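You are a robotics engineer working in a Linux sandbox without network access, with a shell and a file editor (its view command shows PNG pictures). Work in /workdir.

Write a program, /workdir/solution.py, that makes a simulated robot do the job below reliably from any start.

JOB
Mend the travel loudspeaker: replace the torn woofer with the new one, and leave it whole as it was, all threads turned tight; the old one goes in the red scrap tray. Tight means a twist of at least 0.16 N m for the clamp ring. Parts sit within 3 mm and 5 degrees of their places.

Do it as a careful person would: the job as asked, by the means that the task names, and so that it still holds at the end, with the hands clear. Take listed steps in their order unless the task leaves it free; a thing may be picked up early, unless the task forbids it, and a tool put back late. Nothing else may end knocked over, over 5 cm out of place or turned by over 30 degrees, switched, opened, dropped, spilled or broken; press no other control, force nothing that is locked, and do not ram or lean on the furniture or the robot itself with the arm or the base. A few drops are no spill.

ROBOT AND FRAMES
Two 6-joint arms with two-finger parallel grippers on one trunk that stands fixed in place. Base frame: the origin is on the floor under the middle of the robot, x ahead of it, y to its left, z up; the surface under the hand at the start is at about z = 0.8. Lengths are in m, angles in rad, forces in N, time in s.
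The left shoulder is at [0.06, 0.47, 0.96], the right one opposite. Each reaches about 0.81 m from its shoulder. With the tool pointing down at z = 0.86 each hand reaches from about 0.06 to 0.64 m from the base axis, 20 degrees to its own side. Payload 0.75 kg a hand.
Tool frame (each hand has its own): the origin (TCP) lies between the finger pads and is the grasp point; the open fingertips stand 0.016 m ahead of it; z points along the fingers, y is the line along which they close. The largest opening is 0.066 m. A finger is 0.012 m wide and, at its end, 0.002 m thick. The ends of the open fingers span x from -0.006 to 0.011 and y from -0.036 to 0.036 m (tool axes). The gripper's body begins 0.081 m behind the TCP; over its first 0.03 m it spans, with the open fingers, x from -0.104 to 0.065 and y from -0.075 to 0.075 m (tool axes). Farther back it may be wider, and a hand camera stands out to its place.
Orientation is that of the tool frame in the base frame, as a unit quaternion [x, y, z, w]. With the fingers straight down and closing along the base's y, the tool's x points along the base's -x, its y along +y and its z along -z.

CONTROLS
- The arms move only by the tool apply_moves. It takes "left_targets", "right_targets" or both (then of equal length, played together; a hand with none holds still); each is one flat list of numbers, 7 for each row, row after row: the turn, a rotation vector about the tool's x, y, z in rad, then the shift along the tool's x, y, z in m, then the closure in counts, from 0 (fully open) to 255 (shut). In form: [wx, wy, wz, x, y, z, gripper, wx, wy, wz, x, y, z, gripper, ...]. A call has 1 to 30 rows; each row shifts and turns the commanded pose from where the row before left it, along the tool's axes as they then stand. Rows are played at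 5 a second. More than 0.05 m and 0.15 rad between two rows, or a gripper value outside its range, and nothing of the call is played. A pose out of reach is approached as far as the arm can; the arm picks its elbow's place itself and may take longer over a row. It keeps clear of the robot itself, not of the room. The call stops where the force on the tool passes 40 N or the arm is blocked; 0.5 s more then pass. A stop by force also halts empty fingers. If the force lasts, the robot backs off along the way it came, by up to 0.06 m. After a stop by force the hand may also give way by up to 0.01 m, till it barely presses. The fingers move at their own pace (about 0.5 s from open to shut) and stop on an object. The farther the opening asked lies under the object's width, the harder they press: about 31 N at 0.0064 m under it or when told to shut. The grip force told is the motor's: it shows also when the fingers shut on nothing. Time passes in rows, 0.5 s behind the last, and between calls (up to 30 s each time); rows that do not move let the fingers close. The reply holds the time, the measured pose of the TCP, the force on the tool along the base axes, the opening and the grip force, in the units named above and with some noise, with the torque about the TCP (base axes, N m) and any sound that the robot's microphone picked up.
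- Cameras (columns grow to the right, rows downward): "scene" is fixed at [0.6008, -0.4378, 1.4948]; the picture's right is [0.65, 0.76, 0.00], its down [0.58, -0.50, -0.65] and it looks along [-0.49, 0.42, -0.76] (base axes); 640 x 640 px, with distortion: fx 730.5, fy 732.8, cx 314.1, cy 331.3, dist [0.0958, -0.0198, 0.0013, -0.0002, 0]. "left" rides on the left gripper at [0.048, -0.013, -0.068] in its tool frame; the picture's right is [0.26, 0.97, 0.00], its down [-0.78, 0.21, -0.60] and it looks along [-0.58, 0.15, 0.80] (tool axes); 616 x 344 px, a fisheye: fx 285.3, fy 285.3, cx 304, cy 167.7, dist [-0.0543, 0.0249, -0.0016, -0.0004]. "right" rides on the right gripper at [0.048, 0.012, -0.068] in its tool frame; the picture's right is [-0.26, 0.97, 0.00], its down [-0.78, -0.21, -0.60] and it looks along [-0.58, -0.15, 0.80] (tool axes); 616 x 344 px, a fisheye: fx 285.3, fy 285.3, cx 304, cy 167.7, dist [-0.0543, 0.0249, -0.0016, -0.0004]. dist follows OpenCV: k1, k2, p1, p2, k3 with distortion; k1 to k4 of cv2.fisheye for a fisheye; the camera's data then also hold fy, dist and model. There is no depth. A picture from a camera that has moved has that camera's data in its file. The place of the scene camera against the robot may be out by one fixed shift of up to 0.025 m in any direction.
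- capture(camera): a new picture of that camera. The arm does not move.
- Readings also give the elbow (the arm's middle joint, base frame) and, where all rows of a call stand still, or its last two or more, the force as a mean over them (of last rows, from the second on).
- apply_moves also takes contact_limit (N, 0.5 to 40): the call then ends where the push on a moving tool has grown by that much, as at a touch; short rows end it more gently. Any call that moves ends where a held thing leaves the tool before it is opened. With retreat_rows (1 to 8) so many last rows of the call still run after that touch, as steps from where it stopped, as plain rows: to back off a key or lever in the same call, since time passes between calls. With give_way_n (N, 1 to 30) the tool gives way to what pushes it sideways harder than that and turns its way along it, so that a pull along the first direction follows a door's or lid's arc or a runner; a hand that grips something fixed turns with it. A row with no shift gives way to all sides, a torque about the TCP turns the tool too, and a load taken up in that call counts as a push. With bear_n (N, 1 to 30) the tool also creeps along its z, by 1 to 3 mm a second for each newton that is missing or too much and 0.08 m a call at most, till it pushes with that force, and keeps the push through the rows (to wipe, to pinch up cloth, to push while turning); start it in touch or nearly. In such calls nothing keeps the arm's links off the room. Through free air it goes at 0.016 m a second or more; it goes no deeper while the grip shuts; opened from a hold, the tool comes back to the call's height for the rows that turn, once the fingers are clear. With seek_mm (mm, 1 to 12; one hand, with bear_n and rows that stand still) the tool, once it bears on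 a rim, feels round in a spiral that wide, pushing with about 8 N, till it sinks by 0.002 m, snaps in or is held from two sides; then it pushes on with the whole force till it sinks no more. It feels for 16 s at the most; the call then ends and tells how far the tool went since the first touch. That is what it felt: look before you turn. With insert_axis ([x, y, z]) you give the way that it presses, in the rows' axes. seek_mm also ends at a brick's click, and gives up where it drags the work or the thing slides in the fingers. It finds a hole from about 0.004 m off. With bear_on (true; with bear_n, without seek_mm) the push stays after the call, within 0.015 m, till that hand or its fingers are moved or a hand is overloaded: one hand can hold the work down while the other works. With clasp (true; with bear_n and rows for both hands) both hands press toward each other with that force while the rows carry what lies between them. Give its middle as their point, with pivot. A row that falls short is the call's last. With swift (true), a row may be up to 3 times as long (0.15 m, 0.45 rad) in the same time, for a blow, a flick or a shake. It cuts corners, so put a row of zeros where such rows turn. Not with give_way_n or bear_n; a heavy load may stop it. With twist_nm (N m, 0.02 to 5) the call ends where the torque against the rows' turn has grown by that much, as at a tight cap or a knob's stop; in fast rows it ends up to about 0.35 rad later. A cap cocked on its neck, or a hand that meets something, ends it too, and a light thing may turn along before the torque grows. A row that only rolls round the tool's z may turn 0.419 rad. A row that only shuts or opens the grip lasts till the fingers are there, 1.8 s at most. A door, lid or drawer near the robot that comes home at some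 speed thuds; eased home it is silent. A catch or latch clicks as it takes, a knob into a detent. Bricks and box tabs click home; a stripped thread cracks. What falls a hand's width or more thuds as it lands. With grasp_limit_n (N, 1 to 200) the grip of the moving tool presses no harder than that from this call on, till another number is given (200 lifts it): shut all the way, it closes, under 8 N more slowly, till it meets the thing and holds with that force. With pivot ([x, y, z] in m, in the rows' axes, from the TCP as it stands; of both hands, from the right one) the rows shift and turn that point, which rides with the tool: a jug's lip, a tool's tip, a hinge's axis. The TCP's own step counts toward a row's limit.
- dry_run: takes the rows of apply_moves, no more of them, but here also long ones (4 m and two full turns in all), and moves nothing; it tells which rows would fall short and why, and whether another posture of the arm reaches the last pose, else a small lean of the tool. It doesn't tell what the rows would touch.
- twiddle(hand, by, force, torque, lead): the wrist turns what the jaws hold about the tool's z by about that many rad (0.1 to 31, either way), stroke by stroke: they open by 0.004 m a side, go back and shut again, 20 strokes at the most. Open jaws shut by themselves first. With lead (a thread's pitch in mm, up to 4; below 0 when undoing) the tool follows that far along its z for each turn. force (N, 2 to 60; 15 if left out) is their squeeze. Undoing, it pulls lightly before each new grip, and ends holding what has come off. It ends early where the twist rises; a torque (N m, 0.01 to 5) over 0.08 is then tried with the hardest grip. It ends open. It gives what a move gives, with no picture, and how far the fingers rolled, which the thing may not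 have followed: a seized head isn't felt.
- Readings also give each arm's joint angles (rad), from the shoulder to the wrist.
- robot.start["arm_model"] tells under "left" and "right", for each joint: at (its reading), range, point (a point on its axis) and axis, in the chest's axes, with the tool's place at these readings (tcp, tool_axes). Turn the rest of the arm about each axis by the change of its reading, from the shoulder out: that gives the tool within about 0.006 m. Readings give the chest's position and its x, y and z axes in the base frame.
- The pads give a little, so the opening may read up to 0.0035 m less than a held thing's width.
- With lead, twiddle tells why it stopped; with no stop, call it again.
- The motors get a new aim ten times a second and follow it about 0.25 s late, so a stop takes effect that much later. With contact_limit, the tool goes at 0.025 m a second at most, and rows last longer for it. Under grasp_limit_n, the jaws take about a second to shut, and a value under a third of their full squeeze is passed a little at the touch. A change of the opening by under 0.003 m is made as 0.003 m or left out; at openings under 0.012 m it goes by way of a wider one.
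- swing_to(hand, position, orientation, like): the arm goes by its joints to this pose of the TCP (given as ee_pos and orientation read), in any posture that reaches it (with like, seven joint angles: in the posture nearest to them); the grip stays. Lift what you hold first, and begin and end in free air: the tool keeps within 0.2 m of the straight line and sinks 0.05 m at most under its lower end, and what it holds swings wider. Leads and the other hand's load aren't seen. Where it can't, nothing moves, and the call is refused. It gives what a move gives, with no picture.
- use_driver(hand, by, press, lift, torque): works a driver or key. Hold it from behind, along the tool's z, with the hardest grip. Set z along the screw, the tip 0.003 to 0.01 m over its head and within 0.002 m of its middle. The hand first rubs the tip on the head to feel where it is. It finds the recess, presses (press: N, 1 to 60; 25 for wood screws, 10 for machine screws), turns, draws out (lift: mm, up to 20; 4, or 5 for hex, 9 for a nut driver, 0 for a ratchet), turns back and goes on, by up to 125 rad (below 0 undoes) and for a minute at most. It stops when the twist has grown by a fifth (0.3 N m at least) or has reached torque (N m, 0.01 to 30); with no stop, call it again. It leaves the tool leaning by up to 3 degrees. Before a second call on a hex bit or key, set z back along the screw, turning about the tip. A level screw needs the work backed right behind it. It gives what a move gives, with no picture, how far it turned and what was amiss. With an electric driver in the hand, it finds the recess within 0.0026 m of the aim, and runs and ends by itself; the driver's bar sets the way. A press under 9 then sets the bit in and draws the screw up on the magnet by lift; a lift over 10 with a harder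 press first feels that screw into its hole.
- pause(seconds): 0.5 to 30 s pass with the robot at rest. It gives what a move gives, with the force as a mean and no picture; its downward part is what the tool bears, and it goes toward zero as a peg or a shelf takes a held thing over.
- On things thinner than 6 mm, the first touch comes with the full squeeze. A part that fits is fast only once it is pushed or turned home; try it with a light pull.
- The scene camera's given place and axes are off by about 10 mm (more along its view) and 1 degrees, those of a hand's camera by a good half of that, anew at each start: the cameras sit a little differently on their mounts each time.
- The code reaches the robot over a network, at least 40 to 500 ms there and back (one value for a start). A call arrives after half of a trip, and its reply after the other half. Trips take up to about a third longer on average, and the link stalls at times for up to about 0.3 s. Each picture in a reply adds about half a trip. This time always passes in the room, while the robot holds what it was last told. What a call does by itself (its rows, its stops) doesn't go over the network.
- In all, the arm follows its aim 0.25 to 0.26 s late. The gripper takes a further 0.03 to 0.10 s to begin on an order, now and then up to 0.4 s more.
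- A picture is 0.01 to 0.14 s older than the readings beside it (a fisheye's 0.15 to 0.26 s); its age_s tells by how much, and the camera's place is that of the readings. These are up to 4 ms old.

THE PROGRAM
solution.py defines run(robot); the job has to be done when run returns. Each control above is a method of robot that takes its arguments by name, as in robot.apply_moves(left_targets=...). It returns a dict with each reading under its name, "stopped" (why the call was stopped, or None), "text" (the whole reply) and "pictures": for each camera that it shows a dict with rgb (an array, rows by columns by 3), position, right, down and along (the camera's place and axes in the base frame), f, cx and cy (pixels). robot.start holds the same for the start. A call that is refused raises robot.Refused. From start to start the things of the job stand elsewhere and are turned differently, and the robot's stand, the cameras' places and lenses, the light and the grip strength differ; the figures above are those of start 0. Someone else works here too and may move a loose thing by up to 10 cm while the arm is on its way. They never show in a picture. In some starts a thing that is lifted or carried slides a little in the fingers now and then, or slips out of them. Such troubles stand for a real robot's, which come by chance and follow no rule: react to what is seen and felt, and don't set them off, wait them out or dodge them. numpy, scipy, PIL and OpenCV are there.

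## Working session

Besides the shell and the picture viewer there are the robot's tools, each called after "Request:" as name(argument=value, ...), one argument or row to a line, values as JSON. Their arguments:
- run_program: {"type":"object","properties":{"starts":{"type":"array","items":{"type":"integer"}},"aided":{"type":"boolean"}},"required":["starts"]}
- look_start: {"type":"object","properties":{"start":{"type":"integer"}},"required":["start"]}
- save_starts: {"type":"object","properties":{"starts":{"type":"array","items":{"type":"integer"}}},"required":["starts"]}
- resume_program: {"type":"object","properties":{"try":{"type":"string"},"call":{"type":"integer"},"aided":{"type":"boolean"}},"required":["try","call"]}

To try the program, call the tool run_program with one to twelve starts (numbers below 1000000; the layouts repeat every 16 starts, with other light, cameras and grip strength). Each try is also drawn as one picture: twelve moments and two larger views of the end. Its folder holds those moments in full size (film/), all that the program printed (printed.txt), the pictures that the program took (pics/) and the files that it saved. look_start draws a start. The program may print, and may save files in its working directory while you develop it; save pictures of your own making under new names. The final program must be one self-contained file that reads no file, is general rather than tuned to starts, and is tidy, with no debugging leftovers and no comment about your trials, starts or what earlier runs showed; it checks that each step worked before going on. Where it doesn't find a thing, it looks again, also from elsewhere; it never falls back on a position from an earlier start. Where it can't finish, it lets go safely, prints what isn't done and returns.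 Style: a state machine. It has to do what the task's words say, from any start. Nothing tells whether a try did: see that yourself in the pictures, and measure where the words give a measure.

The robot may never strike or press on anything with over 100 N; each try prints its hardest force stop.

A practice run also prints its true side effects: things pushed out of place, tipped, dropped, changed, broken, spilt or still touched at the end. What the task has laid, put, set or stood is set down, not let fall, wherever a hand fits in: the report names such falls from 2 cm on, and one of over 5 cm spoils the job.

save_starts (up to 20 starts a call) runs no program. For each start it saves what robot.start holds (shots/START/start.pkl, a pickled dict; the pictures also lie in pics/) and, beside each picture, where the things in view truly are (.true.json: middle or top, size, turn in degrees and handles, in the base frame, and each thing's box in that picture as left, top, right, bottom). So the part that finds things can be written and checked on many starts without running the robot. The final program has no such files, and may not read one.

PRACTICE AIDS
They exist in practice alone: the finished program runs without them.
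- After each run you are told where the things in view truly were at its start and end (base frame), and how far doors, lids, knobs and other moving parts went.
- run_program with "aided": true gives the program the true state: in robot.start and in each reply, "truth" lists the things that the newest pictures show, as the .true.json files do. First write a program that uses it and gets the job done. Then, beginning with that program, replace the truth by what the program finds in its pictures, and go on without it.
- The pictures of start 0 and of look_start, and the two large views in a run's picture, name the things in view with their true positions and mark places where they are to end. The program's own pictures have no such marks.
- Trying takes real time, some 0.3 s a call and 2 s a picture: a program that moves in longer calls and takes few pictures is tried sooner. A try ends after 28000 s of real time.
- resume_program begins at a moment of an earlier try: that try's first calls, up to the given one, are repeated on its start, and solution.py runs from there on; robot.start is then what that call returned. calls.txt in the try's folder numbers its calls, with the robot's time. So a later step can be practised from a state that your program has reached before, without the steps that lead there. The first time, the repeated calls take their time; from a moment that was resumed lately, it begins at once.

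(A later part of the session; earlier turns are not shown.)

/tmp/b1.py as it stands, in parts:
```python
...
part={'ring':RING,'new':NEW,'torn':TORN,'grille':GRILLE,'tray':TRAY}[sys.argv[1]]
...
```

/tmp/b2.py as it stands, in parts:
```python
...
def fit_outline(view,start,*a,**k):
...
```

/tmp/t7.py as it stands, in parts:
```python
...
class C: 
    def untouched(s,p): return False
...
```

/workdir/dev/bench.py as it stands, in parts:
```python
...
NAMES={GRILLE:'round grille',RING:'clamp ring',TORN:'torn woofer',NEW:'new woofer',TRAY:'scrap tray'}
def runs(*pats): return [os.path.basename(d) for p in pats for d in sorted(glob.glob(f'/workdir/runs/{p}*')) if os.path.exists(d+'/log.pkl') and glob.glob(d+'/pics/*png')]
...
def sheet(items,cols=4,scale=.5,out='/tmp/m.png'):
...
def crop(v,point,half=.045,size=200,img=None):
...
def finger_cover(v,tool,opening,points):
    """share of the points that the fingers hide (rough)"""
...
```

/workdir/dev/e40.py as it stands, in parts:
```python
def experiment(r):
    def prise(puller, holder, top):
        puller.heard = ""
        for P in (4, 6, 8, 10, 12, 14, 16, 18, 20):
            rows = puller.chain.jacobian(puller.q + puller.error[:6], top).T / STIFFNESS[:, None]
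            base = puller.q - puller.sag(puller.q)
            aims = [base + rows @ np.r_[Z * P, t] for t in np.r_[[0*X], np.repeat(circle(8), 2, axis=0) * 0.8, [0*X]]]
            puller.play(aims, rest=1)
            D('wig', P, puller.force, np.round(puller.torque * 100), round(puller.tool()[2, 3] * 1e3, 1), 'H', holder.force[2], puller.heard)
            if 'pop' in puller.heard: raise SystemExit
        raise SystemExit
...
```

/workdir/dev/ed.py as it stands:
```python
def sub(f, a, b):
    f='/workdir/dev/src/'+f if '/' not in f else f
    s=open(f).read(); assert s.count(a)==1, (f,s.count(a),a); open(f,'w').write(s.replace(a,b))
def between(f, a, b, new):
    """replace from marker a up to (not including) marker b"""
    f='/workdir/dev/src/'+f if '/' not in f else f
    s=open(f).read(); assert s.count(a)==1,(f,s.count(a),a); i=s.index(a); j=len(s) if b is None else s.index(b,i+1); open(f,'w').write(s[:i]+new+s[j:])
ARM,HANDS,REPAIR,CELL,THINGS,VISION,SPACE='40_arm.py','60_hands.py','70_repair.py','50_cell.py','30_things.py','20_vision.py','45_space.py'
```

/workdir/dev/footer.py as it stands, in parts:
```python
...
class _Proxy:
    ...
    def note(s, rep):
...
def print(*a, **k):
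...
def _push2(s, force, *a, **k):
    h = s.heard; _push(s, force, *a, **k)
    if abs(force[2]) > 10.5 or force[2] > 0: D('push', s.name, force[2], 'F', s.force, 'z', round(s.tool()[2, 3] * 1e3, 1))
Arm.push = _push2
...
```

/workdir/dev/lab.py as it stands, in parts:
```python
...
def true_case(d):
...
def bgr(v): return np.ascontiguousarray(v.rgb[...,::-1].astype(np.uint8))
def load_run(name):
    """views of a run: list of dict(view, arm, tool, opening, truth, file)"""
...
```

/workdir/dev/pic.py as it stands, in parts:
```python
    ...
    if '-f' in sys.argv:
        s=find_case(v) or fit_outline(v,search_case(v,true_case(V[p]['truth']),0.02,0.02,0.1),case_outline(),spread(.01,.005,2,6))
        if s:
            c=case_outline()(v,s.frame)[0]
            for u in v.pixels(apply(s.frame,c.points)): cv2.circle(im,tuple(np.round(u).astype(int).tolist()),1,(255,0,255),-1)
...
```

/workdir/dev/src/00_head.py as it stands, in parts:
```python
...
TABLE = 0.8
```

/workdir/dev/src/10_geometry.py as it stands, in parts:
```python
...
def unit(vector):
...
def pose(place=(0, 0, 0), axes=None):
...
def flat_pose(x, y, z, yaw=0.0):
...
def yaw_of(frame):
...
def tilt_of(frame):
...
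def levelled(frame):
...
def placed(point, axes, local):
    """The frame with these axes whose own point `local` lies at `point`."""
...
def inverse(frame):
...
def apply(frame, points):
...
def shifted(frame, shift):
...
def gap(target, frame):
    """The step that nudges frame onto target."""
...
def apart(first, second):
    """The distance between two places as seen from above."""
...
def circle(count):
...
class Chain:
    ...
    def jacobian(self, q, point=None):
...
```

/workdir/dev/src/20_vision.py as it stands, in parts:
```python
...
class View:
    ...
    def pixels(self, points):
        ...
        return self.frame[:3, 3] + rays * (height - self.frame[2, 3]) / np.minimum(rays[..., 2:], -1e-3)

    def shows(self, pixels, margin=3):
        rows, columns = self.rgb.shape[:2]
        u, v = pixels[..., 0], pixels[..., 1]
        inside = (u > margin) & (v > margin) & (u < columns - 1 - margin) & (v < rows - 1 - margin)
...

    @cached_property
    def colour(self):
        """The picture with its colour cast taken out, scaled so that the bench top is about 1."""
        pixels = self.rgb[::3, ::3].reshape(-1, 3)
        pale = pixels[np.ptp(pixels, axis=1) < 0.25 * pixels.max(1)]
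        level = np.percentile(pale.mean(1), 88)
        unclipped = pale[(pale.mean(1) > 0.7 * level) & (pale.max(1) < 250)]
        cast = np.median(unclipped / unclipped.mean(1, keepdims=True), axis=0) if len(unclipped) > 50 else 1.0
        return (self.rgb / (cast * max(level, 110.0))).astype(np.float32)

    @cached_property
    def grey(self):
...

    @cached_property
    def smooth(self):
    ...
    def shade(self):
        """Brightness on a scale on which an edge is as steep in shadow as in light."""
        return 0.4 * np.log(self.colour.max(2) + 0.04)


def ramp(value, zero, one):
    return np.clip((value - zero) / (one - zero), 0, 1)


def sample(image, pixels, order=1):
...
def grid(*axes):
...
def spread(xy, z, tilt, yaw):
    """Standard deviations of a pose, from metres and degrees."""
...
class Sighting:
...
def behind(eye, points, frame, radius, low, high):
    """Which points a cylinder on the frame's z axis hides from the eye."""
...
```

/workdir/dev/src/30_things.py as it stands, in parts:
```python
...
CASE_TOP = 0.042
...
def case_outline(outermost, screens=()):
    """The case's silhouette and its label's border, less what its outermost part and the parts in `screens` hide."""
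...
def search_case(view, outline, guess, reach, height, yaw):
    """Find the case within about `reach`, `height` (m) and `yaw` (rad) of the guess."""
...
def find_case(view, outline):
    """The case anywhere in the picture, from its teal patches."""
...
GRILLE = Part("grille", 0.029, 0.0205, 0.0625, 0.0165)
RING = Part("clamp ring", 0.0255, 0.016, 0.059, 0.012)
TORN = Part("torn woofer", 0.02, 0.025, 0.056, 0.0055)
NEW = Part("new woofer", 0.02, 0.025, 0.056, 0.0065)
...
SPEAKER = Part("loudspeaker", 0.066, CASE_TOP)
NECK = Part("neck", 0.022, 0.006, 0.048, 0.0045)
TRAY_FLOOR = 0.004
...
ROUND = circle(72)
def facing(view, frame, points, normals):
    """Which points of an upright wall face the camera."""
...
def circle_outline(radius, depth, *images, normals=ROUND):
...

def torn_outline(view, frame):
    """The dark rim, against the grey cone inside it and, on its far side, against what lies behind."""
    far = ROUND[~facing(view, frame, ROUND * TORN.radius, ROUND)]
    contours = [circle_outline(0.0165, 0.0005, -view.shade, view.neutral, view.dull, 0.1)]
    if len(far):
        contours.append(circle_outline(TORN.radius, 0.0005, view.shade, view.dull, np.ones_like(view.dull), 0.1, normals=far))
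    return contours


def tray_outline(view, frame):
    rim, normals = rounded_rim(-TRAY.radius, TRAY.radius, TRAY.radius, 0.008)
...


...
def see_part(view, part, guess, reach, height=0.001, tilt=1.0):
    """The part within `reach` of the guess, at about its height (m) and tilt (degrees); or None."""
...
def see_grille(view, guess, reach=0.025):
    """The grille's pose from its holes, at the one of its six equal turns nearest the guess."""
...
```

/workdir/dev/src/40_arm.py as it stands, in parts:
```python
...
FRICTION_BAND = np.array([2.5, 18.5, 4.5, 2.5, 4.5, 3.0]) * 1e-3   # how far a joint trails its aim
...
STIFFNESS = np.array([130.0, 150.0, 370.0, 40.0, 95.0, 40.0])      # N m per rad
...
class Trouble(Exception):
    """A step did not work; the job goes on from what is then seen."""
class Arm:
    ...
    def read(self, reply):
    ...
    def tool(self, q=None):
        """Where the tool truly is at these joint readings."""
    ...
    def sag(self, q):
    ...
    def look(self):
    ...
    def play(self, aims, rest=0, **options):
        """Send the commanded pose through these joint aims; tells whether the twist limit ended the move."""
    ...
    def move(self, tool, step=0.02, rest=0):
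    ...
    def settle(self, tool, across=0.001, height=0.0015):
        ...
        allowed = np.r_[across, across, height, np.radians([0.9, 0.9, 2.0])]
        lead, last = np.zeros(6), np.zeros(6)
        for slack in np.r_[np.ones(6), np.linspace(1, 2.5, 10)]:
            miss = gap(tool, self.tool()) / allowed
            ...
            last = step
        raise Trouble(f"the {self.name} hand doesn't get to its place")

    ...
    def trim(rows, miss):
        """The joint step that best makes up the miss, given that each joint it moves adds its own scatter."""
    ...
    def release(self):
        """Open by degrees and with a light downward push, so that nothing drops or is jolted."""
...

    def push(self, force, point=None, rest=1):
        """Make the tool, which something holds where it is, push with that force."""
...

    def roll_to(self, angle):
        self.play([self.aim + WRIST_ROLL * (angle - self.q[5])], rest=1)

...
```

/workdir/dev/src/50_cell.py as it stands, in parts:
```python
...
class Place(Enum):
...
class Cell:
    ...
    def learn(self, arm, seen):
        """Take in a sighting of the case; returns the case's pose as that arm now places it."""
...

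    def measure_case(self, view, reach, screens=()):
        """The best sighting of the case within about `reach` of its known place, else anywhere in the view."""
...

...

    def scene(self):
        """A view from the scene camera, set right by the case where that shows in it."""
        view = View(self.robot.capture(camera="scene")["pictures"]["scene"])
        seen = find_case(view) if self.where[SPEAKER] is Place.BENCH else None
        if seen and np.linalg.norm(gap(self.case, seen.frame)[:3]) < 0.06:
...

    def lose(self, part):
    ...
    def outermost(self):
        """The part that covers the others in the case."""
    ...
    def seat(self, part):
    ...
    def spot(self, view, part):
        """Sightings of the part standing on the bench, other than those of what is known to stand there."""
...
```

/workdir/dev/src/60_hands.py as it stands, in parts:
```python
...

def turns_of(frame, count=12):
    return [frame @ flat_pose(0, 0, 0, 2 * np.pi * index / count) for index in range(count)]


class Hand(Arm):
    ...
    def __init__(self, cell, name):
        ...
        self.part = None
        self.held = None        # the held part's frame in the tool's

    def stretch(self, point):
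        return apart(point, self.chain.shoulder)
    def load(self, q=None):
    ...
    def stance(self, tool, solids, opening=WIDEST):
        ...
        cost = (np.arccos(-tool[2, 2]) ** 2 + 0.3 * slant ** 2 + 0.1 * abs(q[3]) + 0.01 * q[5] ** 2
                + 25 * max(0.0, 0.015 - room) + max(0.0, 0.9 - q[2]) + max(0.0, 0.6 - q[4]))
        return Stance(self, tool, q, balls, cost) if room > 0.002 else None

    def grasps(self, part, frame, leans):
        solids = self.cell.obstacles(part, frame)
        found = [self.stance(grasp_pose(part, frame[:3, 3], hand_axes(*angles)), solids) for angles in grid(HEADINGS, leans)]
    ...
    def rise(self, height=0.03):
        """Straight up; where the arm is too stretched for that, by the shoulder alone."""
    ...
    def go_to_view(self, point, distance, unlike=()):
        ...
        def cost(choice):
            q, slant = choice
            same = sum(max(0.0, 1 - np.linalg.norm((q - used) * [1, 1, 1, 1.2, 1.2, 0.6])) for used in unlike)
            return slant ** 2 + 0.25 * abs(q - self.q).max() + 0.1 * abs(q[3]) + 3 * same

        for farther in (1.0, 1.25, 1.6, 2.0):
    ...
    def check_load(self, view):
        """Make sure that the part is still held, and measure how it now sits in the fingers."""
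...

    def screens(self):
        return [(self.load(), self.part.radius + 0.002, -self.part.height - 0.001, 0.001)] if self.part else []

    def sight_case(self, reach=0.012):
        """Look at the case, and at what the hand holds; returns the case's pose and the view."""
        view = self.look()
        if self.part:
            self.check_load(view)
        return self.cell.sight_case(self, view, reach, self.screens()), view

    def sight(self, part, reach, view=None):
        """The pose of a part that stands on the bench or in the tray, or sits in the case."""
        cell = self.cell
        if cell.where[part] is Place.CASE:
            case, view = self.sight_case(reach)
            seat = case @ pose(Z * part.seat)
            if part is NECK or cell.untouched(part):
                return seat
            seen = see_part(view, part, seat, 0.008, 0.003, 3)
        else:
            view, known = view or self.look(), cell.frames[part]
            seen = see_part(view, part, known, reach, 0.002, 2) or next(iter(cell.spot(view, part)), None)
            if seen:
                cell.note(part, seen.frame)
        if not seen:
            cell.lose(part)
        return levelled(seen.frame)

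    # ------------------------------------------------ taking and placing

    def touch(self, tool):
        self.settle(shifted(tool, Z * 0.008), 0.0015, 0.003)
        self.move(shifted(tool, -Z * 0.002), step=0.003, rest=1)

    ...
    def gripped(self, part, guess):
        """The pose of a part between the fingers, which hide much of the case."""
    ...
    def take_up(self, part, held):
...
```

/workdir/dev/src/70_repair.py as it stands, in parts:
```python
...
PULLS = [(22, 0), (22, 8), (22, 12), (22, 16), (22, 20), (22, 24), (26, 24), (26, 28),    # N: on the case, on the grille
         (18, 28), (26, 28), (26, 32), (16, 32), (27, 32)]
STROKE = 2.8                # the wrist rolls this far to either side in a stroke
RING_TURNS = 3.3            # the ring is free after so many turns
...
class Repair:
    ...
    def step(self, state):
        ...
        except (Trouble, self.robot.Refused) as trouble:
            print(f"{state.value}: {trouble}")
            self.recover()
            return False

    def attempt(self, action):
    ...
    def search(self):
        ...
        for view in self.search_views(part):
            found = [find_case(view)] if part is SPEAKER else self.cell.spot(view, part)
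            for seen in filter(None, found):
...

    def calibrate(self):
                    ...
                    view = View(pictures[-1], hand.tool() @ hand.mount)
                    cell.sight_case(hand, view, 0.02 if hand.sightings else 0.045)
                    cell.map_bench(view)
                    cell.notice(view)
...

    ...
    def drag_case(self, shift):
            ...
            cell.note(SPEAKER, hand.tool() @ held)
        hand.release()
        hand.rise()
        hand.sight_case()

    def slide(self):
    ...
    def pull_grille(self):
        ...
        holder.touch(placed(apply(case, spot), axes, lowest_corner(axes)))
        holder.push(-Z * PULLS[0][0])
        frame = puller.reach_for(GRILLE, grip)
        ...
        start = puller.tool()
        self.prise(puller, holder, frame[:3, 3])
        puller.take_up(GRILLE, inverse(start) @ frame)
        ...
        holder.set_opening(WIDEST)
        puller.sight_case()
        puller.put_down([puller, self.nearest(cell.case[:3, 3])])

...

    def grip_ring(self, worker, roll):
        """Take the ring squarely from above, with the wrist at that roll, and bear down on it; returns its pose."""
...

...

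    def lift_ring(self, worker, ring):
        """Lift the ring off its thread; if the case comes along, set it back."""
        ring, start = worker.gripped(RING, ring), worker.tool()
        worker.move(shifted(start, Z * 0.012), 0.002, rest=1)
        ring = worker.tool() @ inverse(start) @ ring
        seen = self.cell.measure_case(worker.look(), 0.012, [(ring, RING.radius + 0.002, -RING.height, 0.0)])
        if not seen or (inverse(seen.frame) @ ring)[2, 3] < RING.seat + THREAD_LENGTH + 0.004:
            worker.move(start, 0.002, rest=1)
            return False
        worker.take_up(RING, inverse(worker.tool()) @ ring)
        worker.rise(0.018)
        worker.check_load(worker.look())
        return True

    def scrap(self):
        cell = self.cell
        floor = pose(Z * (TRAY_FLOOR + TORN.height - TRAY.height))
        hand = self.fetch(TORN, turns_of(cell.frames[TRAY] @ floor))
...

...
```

View /tmp/m.png

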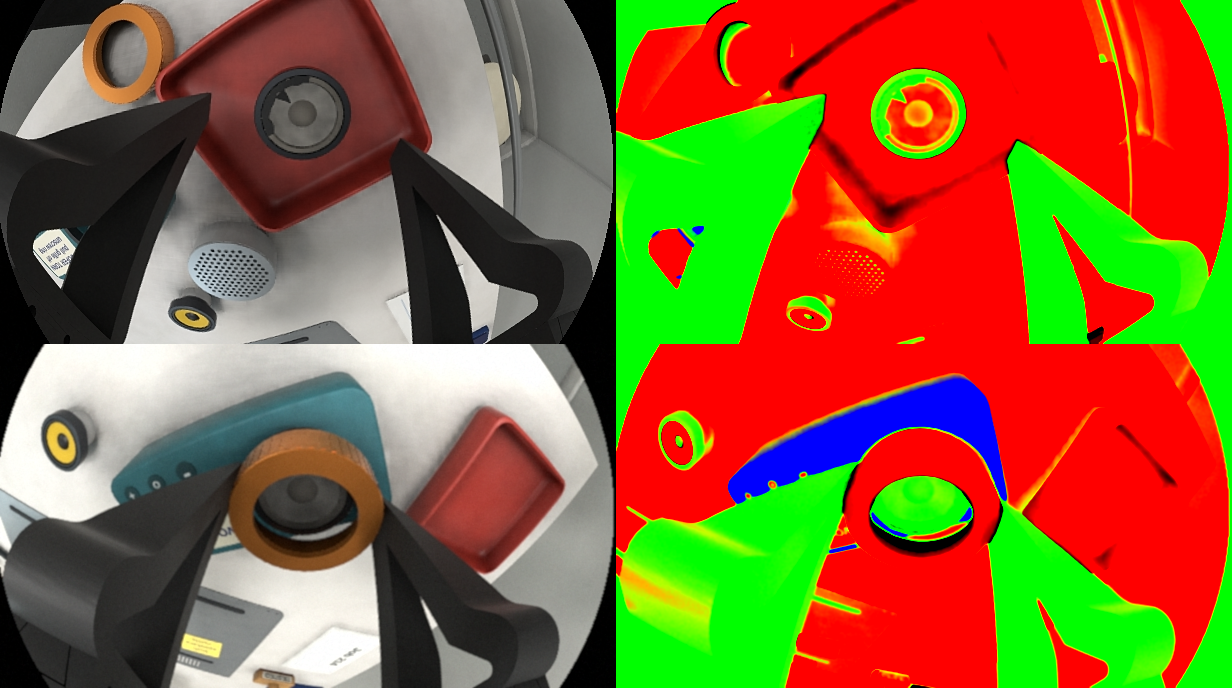

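```bash
cd /workdir; cat > /tmp/e.py <<'E'
exec(open('/workdir/dev/ed.py').read())
# --- arm
between(ARM,'        lead, last = np.zeros(6), np.zeros(6)\n        for slack','        raise Trouble(f"the {self.name} hand doesn','''        lead, last, calm = np.zeros(6), np.zeros(6), False
        for slack in np.r_[np.ones(8), np.linspace(1, 2.5, 14)]:
            miss = gap(tool, self.tool()) / allowed
            there = max(np.hypot(*miss[:2]), abs(miss[2]), np.hypot(*miss[3:5]), abs(miss[5])) < slack + 0.25 * calm
            if there and calm:
                return
            if there:       # a joint that is still aimed ahead would creep on
                neutral = self.q - self.sag(self.q)
                self.play([np.clip(self.aim, neutral - FRICTION_BAND / 2, neutral + FRICTION_BAND / 2)], rest=1)
            else:
                step = self.trim(self.chain.jacobian(self.q + self.error[:6]) / allowed[:, None], miss)
                lead = np.where(step * last > 0, lead + 0.6 * step, 0.8 * np.sign(step) * FRICTION_BAND)
                self.play([self.q + step + lead - self.sag(self.q)], rest=1)
                last = step
            calm = there
''')
between(ARM,'    def push(self','    def roll_to','''    def push(self, force, point=None, torques=(0 * Z,)):
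        """Make the tool, which something holds where it is, push with that force, through each of the torques."""
        give = self.chain.jacobian(self.q + self.error[:6], point).T / STIFFNESS[:, None]
        self.play([self.q - self.sag(self.q) + give @ np.r_[force, torque] for torque in torques], rest=1)

''')
# --- cell
between(CELL,'    def measure_case','    def scene','''    def case_outline(self, screens=()):
        return case_outline(self.outermost(), screens)

    def measure_case(self, view, reach, screens=()):
        """The best sighting of the case at its known place, else within about `reach`, else anywhere in the view."""
        outline = self.case_outline(screens)
        known = fit_outline(view, self.case, outline, spread(0.004, 0.003, 1.0, 3))
        searched = search_case(view, outline, self.case, reach, min(reach, 0.024), 8 * reach)
        fits = [known, fit_outline(view, searched, outline, spread(0.01, 0.25 * reach, 90 * reach, 6))]
        if not any(fit and fit.share > 0.55 for fit in fits):
            fits.append(find_case(view, outline))
        fits = [fit for fit in fits if fit and fit.share > 0.4 and fit.support >= (30 if fit is known else 50)]
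        seen = max(fits, key=lambda fit: fit.support * (1.25 if fit is known else 1), default=None)
        grille = seen and self.untouched(GRILLE) and see_grille(view, seen.frame @ pose(Z * GRILLE.seat), 0.012)
        if grille:
            foot = grille.frame @ pose(-Z * GRILLE.seat)
            foot = foot @ flat_pose(0, 0, 0, yaw_of(inverse(foot) @ seen.frame))
            tilt = np.degrees(np.sqrt(grille.covariance[3, 3] + grille.covariance[4, 4]))
            firm = fit_outline(view, foot, outline, spread(0.0003, 0.0003, tilt, 3), (3.5, 2.5))
            if firm and firm.support > 0.8 * seen.support:
                return firm
        return seen if seen and np.linalg.eigvalsh(seen.covariance[:3, :3]).max() < 0.0025 ** 2 else None

    def sight_case(self, arm, view, reach=0.012, screens=()):
        """The case's pose as measured in this view, whose own pose is brought up to date; or None."""
        seen = self.measure_case(view, reach, screens)
        if seen is None:
            return None
        neck = self.learn(arm, seen) @ pose(Z * NECK.seat)
        view.frame = arm.tool() @ arm.mount
        arm.sightings += 1
        return levelled(neck) @ pose(-Z * NECK.seat)

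''')
sub(CELL,'seen = find_case(view) if','seen = find_case(view, self.case_outline()) if')
# --- hands
sub(HANDS,'''        self.held = None        # the held part's frame in the tool's
''','''        self.held = None        # the held part's frame in the tool's
        self.shunned = []       # joint readings at which a step has failed
''')
sub(HANDS,'''                + 25 * max(0.0, 0.015 - room) + max(0.0, 0.9 - q[2]) + max(0.0, 0.6 - q[4]))
''','''                + 25 * max(0.0, 0.015 - room) + max(0.0, 0.9 - q[2]) + max(0.0, 0.6 - q[4])
                + 0.5 * likeness(q, self.shunned))
        if apart(tool[:3, 3], self.cell.case[:3, 3]) < 0.02:    # the camera doesn't see what lies under itself
            cost += 0.6 * max(0.0, tool[:3, 0] @ self.cell.case[:3, 0] - 0.3)
''')
sub(HANDS,'''def turns_of(''','''def likeness(q, postures):
    return sum(max(0.0, 1 - np.linalg.norm((q - other) * [1, 1, 1, 1.2, 1.2, 0.6])) for other in postures)


def turns_of(''')
sub(HANDS,'''            same = sum(max(0.0, 1 - np.linalg.norm((q - used) * [1, 1, 1, 1.2, 1.2, 0.6])) for used in unlike)
            return slant ** 2 + 0.25 * abs(q - self.q).max() + 0.1 * abs(q[3]) + 3 * same
''','''            return slant ** 2 + 0.25 * abs(q - self.q).max() + 0.1 * abs(q[3]) + 3 * likeness(q, unlike)
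''')
between(HANDS,'    def screens','    # ------------------------------------------------ taking and placing','''    def sight_case(self, reach=0.012):
        """Look at the case, and at what the hand holds; returns the case's pose and the view."""
        view = self.look()
        if self.part:
            self.check_load(view)
        case = self.cell.sight_case(self, view, reach, [(self.part, self.load())] if self.part else [])
        if case is None:
            self.cell.lose(SPEAKER)
        return case, view

    def sight(self, part, reach, view=None):
        """The pose of a part that stands on the bench or in the tray, or sits in the case."""
        cell = self.cell
        if part is NECK or cell.untouched(part):
            return self.sight_case(reach)[0] @ pose(Z * part.seat)
        view = view or self.look()
        if cell.where[part] is Place.CASE:
            case = cell.sight_case(self, view, reach)
            seen = see_part(view, part, cell.seat(part), reach if case is None else 0.008, 0.003, 3)
            if not seen and case is None:
                cell.lose(SPEAKER)
        else:
            seen = see_part(view, part, cell.frames[part], reach, 0.002, 2) or next(iter(cell.spot(view, part)), None)
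            if seen:
                cell.note(part, seen.frame)
        if not seen:
            cell.lose(part)
        return levelled(seen.frame)

''')
# --- repair
between(REPAIR,'PULLS = ','STROKE =','''CASE_PRESS = 22.0           # N, with which one hand holds the case down while the other pulls the grille
ROCKING = np.r_[[0 * Z], np.repeat(circle(8) * 0.8, 2, axis=0), [0 * Z]]    # N m; a straight pull jams the grille
''')
sub(REPAIR,'''            print(f"{state.value}: {trouble}")
''','''            print(f"{state.value}: {trouble}")
            for hand in self.hands:
                hand.shunned.append(hand.q)
''')
sub(REPAIR,'find_case(view)] if','find_case(view, self.cell.case_outline())] if')
sub(REPAIR,'''                    cell.sight_case(hand, view, 0.02 if hand.sightings else 0.045)
''','''                    if cell.sight_case(hand, view, 0.02 if hand.sightings else 0.045) is None:
                        cell.lose(SPEAKER)
''')
sub(REPAIR,'''        hand.release()
        hand.rise()
        hand.sight_case()
''','''        hand.release()
        hand.rise()
        cell.sight_case(hand, hand.look())
''')
sub(REPAIR,'holder.push(-Z * PULLS[0][0])','holder.push(-Z * CASE_PRESS)')
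sub(REPAIR,'self.prise(puller, holder, frame[:3, 3])','self.prise(puller, frame[:3, 3])')
sub(REPAIR,'        puller.sight_case()\n','        puller.check_load(puller.look())\n')
between(REPAIR,'    def prise','    def grip_ring','''    def prise(self, puller, top):
        """Rock the grille round, pulling ever harder, till it comes."""
        height, puller.heard = puller.tool()[2, 3], ""
        for force in (5, 7, 9, 11, 13, 15, 17, 19):
            puller.push(Z * force, top, ROCKING)
            if "pop" in puller.heard or puller.tool()[2, 3] > height + 0.008:
                return
        raise Trouble("the grille has not come off")

''')
between(REPAIR,'    def lift_ring','    def scrap','''    def lift_ring(self, worker, ring):
        """Lift the ring off its thread; if the case comes along, set it back."""
        cell = self.cell
        ring, start = worker.gripped(RING, ring), worker.tool()
        worker.move(shifted(start, Z * 0.012), 0.002, rest=1)
        lift, view = worker.tool() @ inverse(start), worker.look()
        outline = case_outline(NECK, [(RING, lift @ ring)])
        standing, lifted = (fit_outline(view, case, outline, spread(0.002, 0.002, 3, 5)) for case in (cell.case, lift @ cell.case))
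        if lifted and lifted.frame[2, 3] > TABLE + 0.005 and lifted.support > 10 + (standing.support if standing else 0):
            worker.move(start, 0.002, rest=1)
            return False
        worker.take_up(RING, inverse(start) @ ring)
        worker.rise(0.018)
        worker.check_load(worker.look())
        return True

''')
sub('/workdir/dev/footer.py',"if abs(force[2]) > 10.5 or force[2] > 0:","if abs(force[2]) > 10.5 or force[2] > 0:")
sub('/workdir/dev/pic.py',"s=find_case(v) or fit_outline(v,search_case(v,true_case(V[p]['truth']),0.02,0.02,0.1),case_outline(),spread(.01,.005,2,6))","s=fit_outline(v,search_case(v,case_outline(RING),true_case(V[p]['truth']),0.01,0.01,0.1),case_outline(RING),spread(.01,.005,2,6))")
sub('/workdir/dev/pic.py',"c=case_outline()(v","c=case_outline(RING)(v")
between(THINGS,'def torn_outline','def tray_outline','''def torn_outline(view, frame):
    """The dark rim, against the grey cone inside it and, on its far side, against what lies behind."""
    far = ROUND[~facing(view, frame, ROUND * 0.035, ROUND)]
    return [circle_outline(0.0165, 0.0005, -view.shade, view.neutral, view.dull, 0.1),
            circle_outline(TORN.radius, 0.0005, view.vivid, view.dull, np.ones_like(view.dull), 0.1, normals=far)]


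''')
sub(VISION,'''    @cached_property
    def neutral(self):
        return ramp(np.ptp(self.smooth, axis=0) / (self.smooth.max(0) + 0.08), 0.26, 0.16)
''','''    @cached_property
    def saturation(self):
        return np.ptp(self.smooth, axis=0) / (self.smooth.max(0) + 0.08)

    @cached_property
    def neutral(self):
        return ramp(self.saturation, 0.26, 0.16)
''')
sub(VISION,'''        return 0.4 * np.log(self.colour.max(2) + 0.04)
''','''        return 0.4 * np.log(self.colour.max(2) + 0.04)

    @cached_property
    def vivid(self):
        """Rises from a dark grey thing to anything brighter or more coloured."""
        return self.shade + 0.6 * self.saturation
''')
E
python3 /tmp/e.py; python3 /tmp/b1.py torn
```

```text
139 66 [0.   0.   0.58 0.65 0.77]
tilt [ 3.72  8.94 12.16] dz [-16.56  -7.87  -2.59   1.11   3.67]
```

View /tmp/m.png

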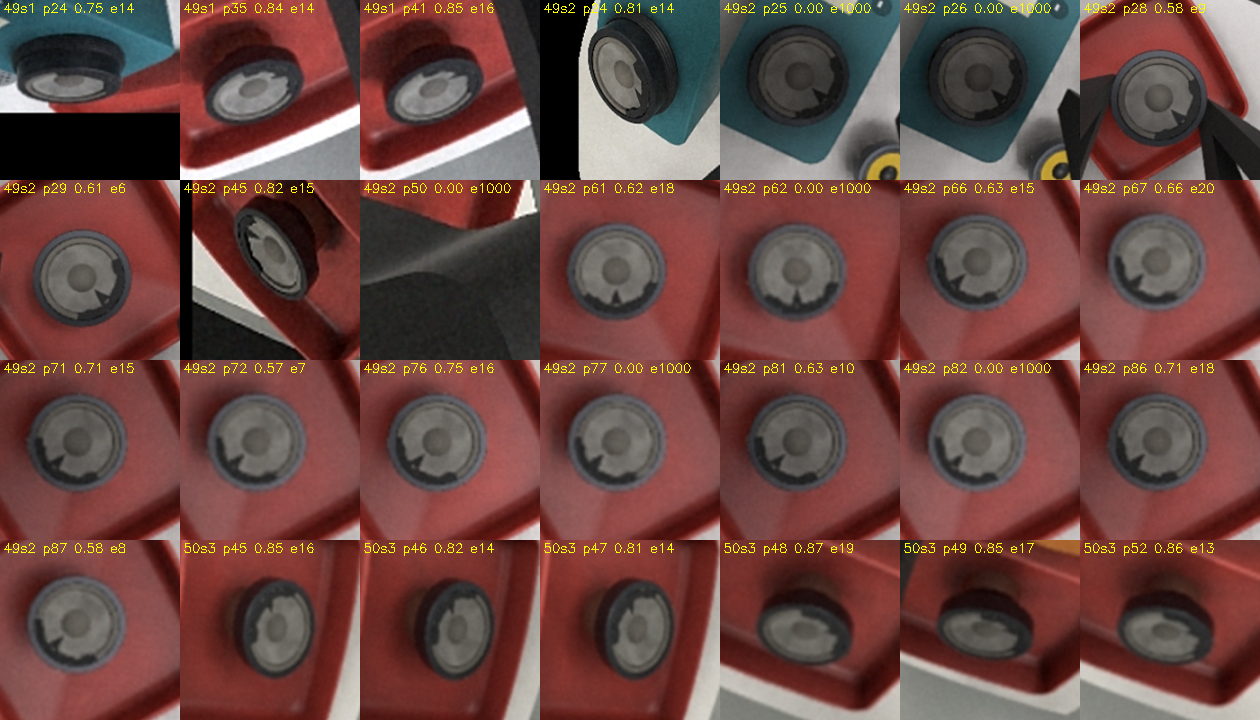

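```bash
cd /workdir
cat > /tmp/b5.py <<'E'
exec(open('/workdir/dev/bench.py').read())
items=[]
for r in runs('043','049','050','051'):
    n={}
    for p in load_run(r):
        T,v=p['truth'],p['view']
        for part in (NEW,TORN,RING,GRILLE):
            t=T.get(NAMES[part])
            if t and t['tilt']>12:
                c=np.array(t['centre']); d=np.linalg.norm(c-v.frame[:3,3])
                if d<.33 and v.shows(v.pixels(c),20) and finger_cover(v,p['tool'],p['opening'],c+circle(8)*.015)<.1:
                    n[part]=n.get(part,0)+1
                    if n[part]<=4: items.append((f"{r[1:3]}s{r[9:]} p{p['pic']} t{t['tilt']} d{d*1e3:.0f}",crop(v,c,.04)))
print(len(items)); sheet(items[:21],7,.9)
print(T['clamp ring'] if 'clamp ring' in T else T)
E
python3 /tmp/b5.py
```

```text
16
{'name': 'clamp ring', 'centre': [0.397, 0.08, 0.808], 'size': [0.051, 0.05, 0.016], 'yaw': -48.0, 'tilt': 0, 'foot_top_z': [0.8, 0.816]}
```

View /tmp/m.png

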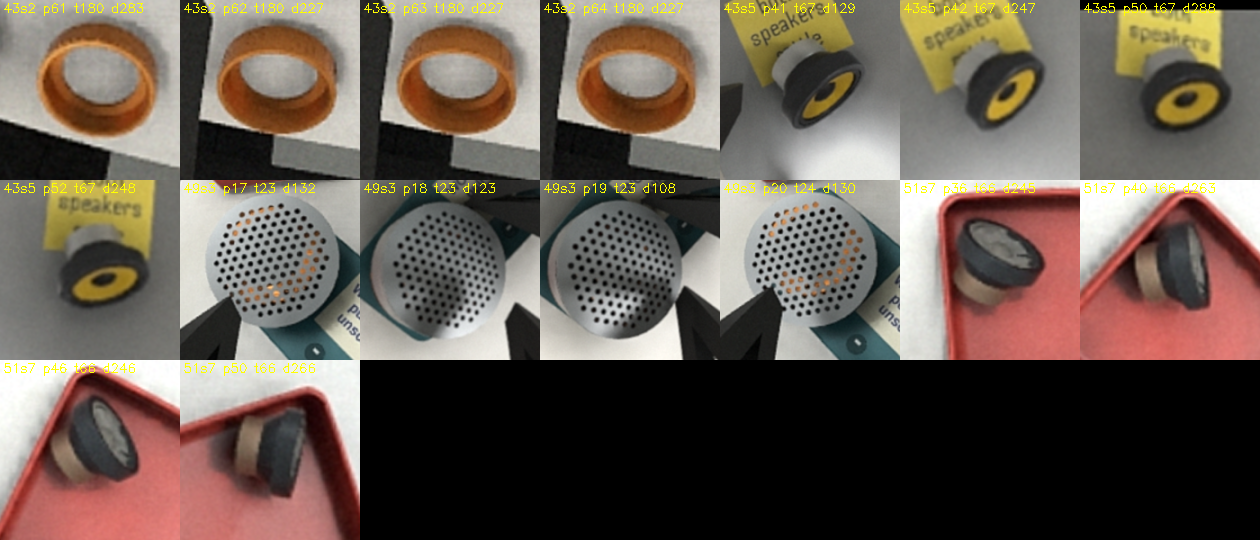

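```bash
cd /workdir; cat > dev/src/35_strays.py <<'E'


# ---------------------------------------------------------------- parts in any pose
# A part is a solid of revolution. Each band of its profile runs on to a corner (radius, depth in mm) and has a look.

WOOFER_BODY = [(20, 0, "black"), (20, 6, "black"), (14, 15, "black"), (13, 15.2, "metal"), (13, 24.8, "metal"), (0, 25, "metal")]
PROFILES = {GRILLE: [(0, 0.2, None), (25, 0, "holes"), (29, 0.2, "metal"), (29, 20.5, "metal"), (27, 20.3, "metal"),
                     (27, 2, "metal"), (0, 1.8, "holes")],
            RING: [(17.2, 0.2, None), (25.5, 0, "orange"), (25.5, 16, "knurl"), (22.4, 15.8, "orange"), (22.4, 3.2, "knurl"),
                   (17.2, 3, "knurl"), (17.2, 0.2, "knurl")],
            NEW: [(0, 0, None), (5.7, 1.7, "black"), (14.25, 1.5, "yellow"), *WOOFER_BODY],
            TORN: [(0, 1.7, None), (15, 1.5, "paper"), *WOOFER_BODY]}
RESTING_LEVELS = TABLE + np.array([0, TRAY_FLOOR, CASE_TOP])


def evidence(view, look):
    """For each pixel, how far it speaks for (up to 1) or against (down to -1) a surface with that look."""
    brightness = view.smooth.max(0)
    if look in ("orange", "yellow"):
        return 2 * getattr(view, look) - 1
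    if look == "knurl":
        return np.maximum(2 * view.orange - 1, view.dull * (1 - view.teal) * (1 - view.red) - 1.1)
    if look == "holes":
        blue = view.colour[..., 2]
        spots = cv2.morphologyEx(blue, cv2.MORPH_BLACKHAT, np.ones((9, 9))) / (cv2.dilate(blue, np.ones((9, 9))) + 0.1)
        return 2 * ramp(cv2.blur(spots, (11, 11)), 0.03, 0.1) * (1 - view.teal) * (1 - view.red) - 1
    plain = ramp(view.saturation, 0.45, 0.3) * (1 - view.teal)
    if look == "black":
        return 2 * plain * ramp(brightness, 0.58, 0.34) - 1
    if look == "paper":
        return plain * (1 + 0.6 * ramp(brightness, 0.95, 0.75)) - 1
    return plain * (0.7 + 0.45 * ramp(brightness, 1.0, 0.8)) - 1


def first_band(profile, eyes, rays):
    """The number of the band that each ray meets first, or 0; eyes and rays are in the part's frame, in mm."""
    (ex, ey, ez), (rx, ry, rz) = np.moveaxis(eyes, -1, 0), np.moveaxis(rays, -1, 0)
    flat, cross, aside = rx * rx + ry * ry, ex * rx + ey * ry, ex * ex + ey * ey
    nearest, band = np.full(rx.shape, np.inf), np.zeros(rx.shape, int)
    for index, ((r0, d0, _), (r1, d1, _)) in enumerate(zip(profile, profile[1:]), 1):
        slope = (r1 - r0) / (d0 - d1)
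        radius, growth = r0 + slope * (ez + d0), slope * rz
        a, b = flat - growth * growth, cross - radius * growth
        square = b * b - a * (aside - radius * radius)
        root = np.sqrt(np.abs(square))
        for distance in ((-b - root) / a, (-b + root) / a):
            hit = (square > 0) & (distance < nearest) & (abs(ez + distance * rz + (d0 + d1) / 2) < abs(d1 - d0) / 2)
            nearest[hit], band[hit] = distance[hit], index
    return band


def axes_along(up):
    """Axes with this z, and with a level y; for one direction or a stack of them."""
    side = unit(np.cross(Z, up) + Y * 1e-9)
    return np.stack([np.cross(side, up), side, up], -1)


def extent(part, up):
    """How far the part reaches below and above the middle of its top face, when its axis points along `up`."""
    radii, depths = np.array([corner[:2] for corner in PROFILES[part]]).T * 1e-3
    rise, lean = np.asarray(up)[..., 2:], np.linalg.norm(np.asarray(up)[..., :2], axis=-1, keepdims=True)
    return (radii * lean + depths * rise).max(-1), (radii * lean - depths * rise).max(-1)


def middle_of(part, frame):
    return apply(frame, -Z * part.height / 2)


def upright(frame):
    return tilt_of(frame) < np.radians(12)


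class Window:
    """A square bundle of a view's rays round a point, with what each ray's pixel says for each band of a part."""

    def __init__(self, view, part, point, half, count=34):
        self.eye, self.profile, self.shape = view.frame[:3, 3], PROFILES[part], (count, count)
        offsets = grid(*[np.linspace(-half, half, count)] * 2, [0.0])
        points = apply(pose(point, axes_along(unit(point - self.eye))), offsets)
        self.rays, pixels = unit(points - self.eye), view.pixels(points)
        blur = 0.4 * np.linalg.norm(pixels[count * (count + 1) // 2] - pixels[count * (count + 1) // 2 + 1])
        votes = {look: sample(cv2.GaussianBlur(evidence(view, look), (0, 0), blur), pixels) * view.shows(pixels)
                 for _, _, look in self.profile[1:]}
        self.votes = np.array([0 * pixels[:, 0]] + [votes[look] for _, _, look in self.profile[1:]])
        self.votes *= (2 * half / count / part.radius) ** 2 / np.pi

    def bands(self, tops, axes):
        eyes = np.einsum("hi,hij->hj", self.eye - tops, axes)[:, None] * 1e3
        return first_band(self.profile, eyes, self.rays @ axes)

    def score(self, tops, axes):
        return self.votes[self.bands(tops, axes), np.arange(len(self.rays))].sum(1)

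    def contrast(self, frame):
        """How much more the pixels that the part covers look like it than those round it."""
        bands = self.bands(frame[None, :3, 3], frame[None, :3, :3])[0]
        inside = bands > 0
        halo = ndimage.binary_dilation(inside.reshape(self.shape), iterations=3).ravel() & ~inside
        if not (inside.any() and halo.any()):
            return 0.0
        return (self.votes[bands, np.arange(len(bands))][inside].mean() - max(0.0, self.votes[1:, halo].mean(1).max())) / abs(self.votes).max()


def locate(views, part, guess, reach, tilt=np.pi, rounds=9):
    """The pose, within about `reach` (m) and `tilt` (rad) of the guess, that best explains the views; by annealed sampling."""
    random, count = np.random.default_rng(0), 240
    middles, ups = middle_of(part, guess)[None], guess[None, :3, 2]
    for stage in range(rounds):
        wide, shrink = stage < 3, 0.72 ** stage
        if stage in (0, 3):
            windows = [Window(view, part, middles[0], 1.3 * part.radius + (reach if wide else 0.006)) for view in views]
        picks = random.integers(len(middles), size=count * (3 if stage == 0 and tilt > 1 else 1))
        middles = np.r_[middles, middles[picks] + random.normal(0, 0.4 * reach * shrink, (len(picks), 3))]
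        ups = np.r_[ups, unit(ups[picks] + random.normal(0, tilt if stage == 0 else min(tilt, 0.5) * shrink, (len(picks), 3)))]
        tops = middles + ups * part.height / 2
        foot = tops[:, 2] - extent(part, ups)[0]
        afloat = np.minimum(abs(foot[:, None] - RESTING_LEVELS).min(1), 0.01) + 3 * np.maximum(TABLE - 0.003 - foot, 0)
        score = np.mean([window.score(tops, axes_along(ups)) for window in windows], axis=0) - 6 * afloat
        best = np.argsort(-score)[:max(5, 30 - 5 * stage)]
        middles, ups = middles[best], ups[best]
    frame = placed(middles[0], axes_along(ups[0]), -Z * part.height / 2)
    return Sighting(frame, None, 0, np.mean([window.contrast(frame) for window in windows]))
E
cat > /tmp/b6.py <<'E'
exec(open('/workdir/dev/bench.py').read())
def draw(v,part,f,c):
    im=bgr(v)
    for r,d,_ in PROFILES[part]:
        if d<2 or d>15.5:
            for u in v.pixels(apply(f,circle(20)*r*1e-3-Z*d*1e-3)): cv2.circle(im,tuple(np.round(u).astype(int).tolist()),0,(255,0,255) if d<2 else (0,255,0),-1)
    return crop(v,c,.04,img=im)
if __name__=='__main__':
  items=[]
  for r,part,groups in (('043_start2',RING,[[61],[62],[61,62]]),('043_start5',NEW,[[41],[42],[50],[42,50]]),('049_start3',GRILLE,[[17],[18],[17,18]]),('051_start7',TORN,[[36],[40],[46],[36,40,46]]),('049_start2',TORN,[[62],[77],[25],[29]]),('050_start3',TORN,[[48]]),('049_start2',GRILLE,[[35]]),('050_start3',GRILLE,[[30]])):
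    V={p['pic']:p for p in load_run(r)}
    for g in groups:
        t=V[g[0]]['truth'][NAMES[part]]; c=np.array(t['centre']); t0=time.time()
        s=locate([V[n]['view'] for n in g],part,pose(c+Z*part.height/2+[.006,-.006,.003]),.02)
        print(r,g,part.name,'tilt',t['tilt'],round(np.degrees(tilt_of(s.frame))),'az',round(np.degrees(np.arctan2(*s.frame[1::-1,2]))),(middle_of(part,s.frame)-c)*1e3,round(s.share,2),round(time.time()-t0,1))
        items.append((f'{g} {s.share:.2f}',draw(V[g[0]]['view'],part,s.frame,c)))
  sheet(items,7,.9)
E
python3 /tmp/b6.py
```

```text
043_start2 [61] clamp ring tilt 180 179 az 50 [ 6.11 -2.64  0.39] 0.83 0.7
043_start2 [62] clamp ring tilt 180 179 az 42 [ 9.47 -1.91  4.07] 0.8 0.7
043_start2 [61, 62] clamp ring tilt 180 178 az 92 [ 6.4  -2.01  0.51] 0.84 1.4
043_start5 [41] new woofer tilt 67 67 az -157 [ 4.79 -2.68  3.09] 0.6 1.0
043_start5 [42] new woofer tilt 67 66 az -155 [ 3.3  -2.47  3.22] 0.61 1.0
043_start5 [50] new woofer tilt 67 60 az -161 [ 0.61 -2.62  3.38] 0.68 0.9
043_start5 [42, 50] new woofer tilt 67 62 az -156 [ 2.88 -3.57 -0.85] 0.63 1.8
049_start3 [17] grille tilt 23 20 az -61 [ 0.83  4.69 -1.6 ] 0.72 0.7
049_start3 [18] grille tilt 23 21 az -54 [ 0.29  3.96 -1.14] 0.64 0.6
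049_start3 [17, 18] grille tilt 23 20 az -60 [-0.09  4.53 -1.54] 0.68 1.3
051_start7 [36] torn woofer tilt 66 65 az 148 [-2.06  0.11 -3.08] 0.66 0.7
051_start7 [40] torn woofer tilt 66 67 az 152 [-1.56 -1.15  0.62] 0.64 0.8
051_start7 [46] torn woofer tilt 66 63 az 149 [-2.31 -1.35 -2.79] 0.64 0.9
051_start7 [36, 40, 46] torn woofer tilt 66 66 az 151 [-2.07 -0.44 -3.29] 0.65 2.4
049_start2 [62] torn woofer tilt 0 19 az -105 [ 5.68 -0.07 -0.08] 0.38 0.7
049_start2 [77] torn woofer tilt 0 15 az -43 [ 3.53 -2.13 -1.11] 0.26 0.7
049_start2 [25] torn woofer tilt 0 36 az -10 [ 3.16 -2.02  8.17] 0.73 0.8
049_start2 [29] torn woofer tilt 0 16 az -153 [ 6.7  -1.84  0.  ] 0.46 0.7
050_start3 [48] torn woofer tilt 0 2 az 12 [-2.81 13.05 -3.17] 0.51 0.8
049_start2 [35] grille tilt 0 4 az -39 [12.99 -6.51  6.17] 0.47 0.7
050_start3 [30] grille tilt 0 76 az 155 [22.91 -8.09 24.49] 0.18 0.7
```

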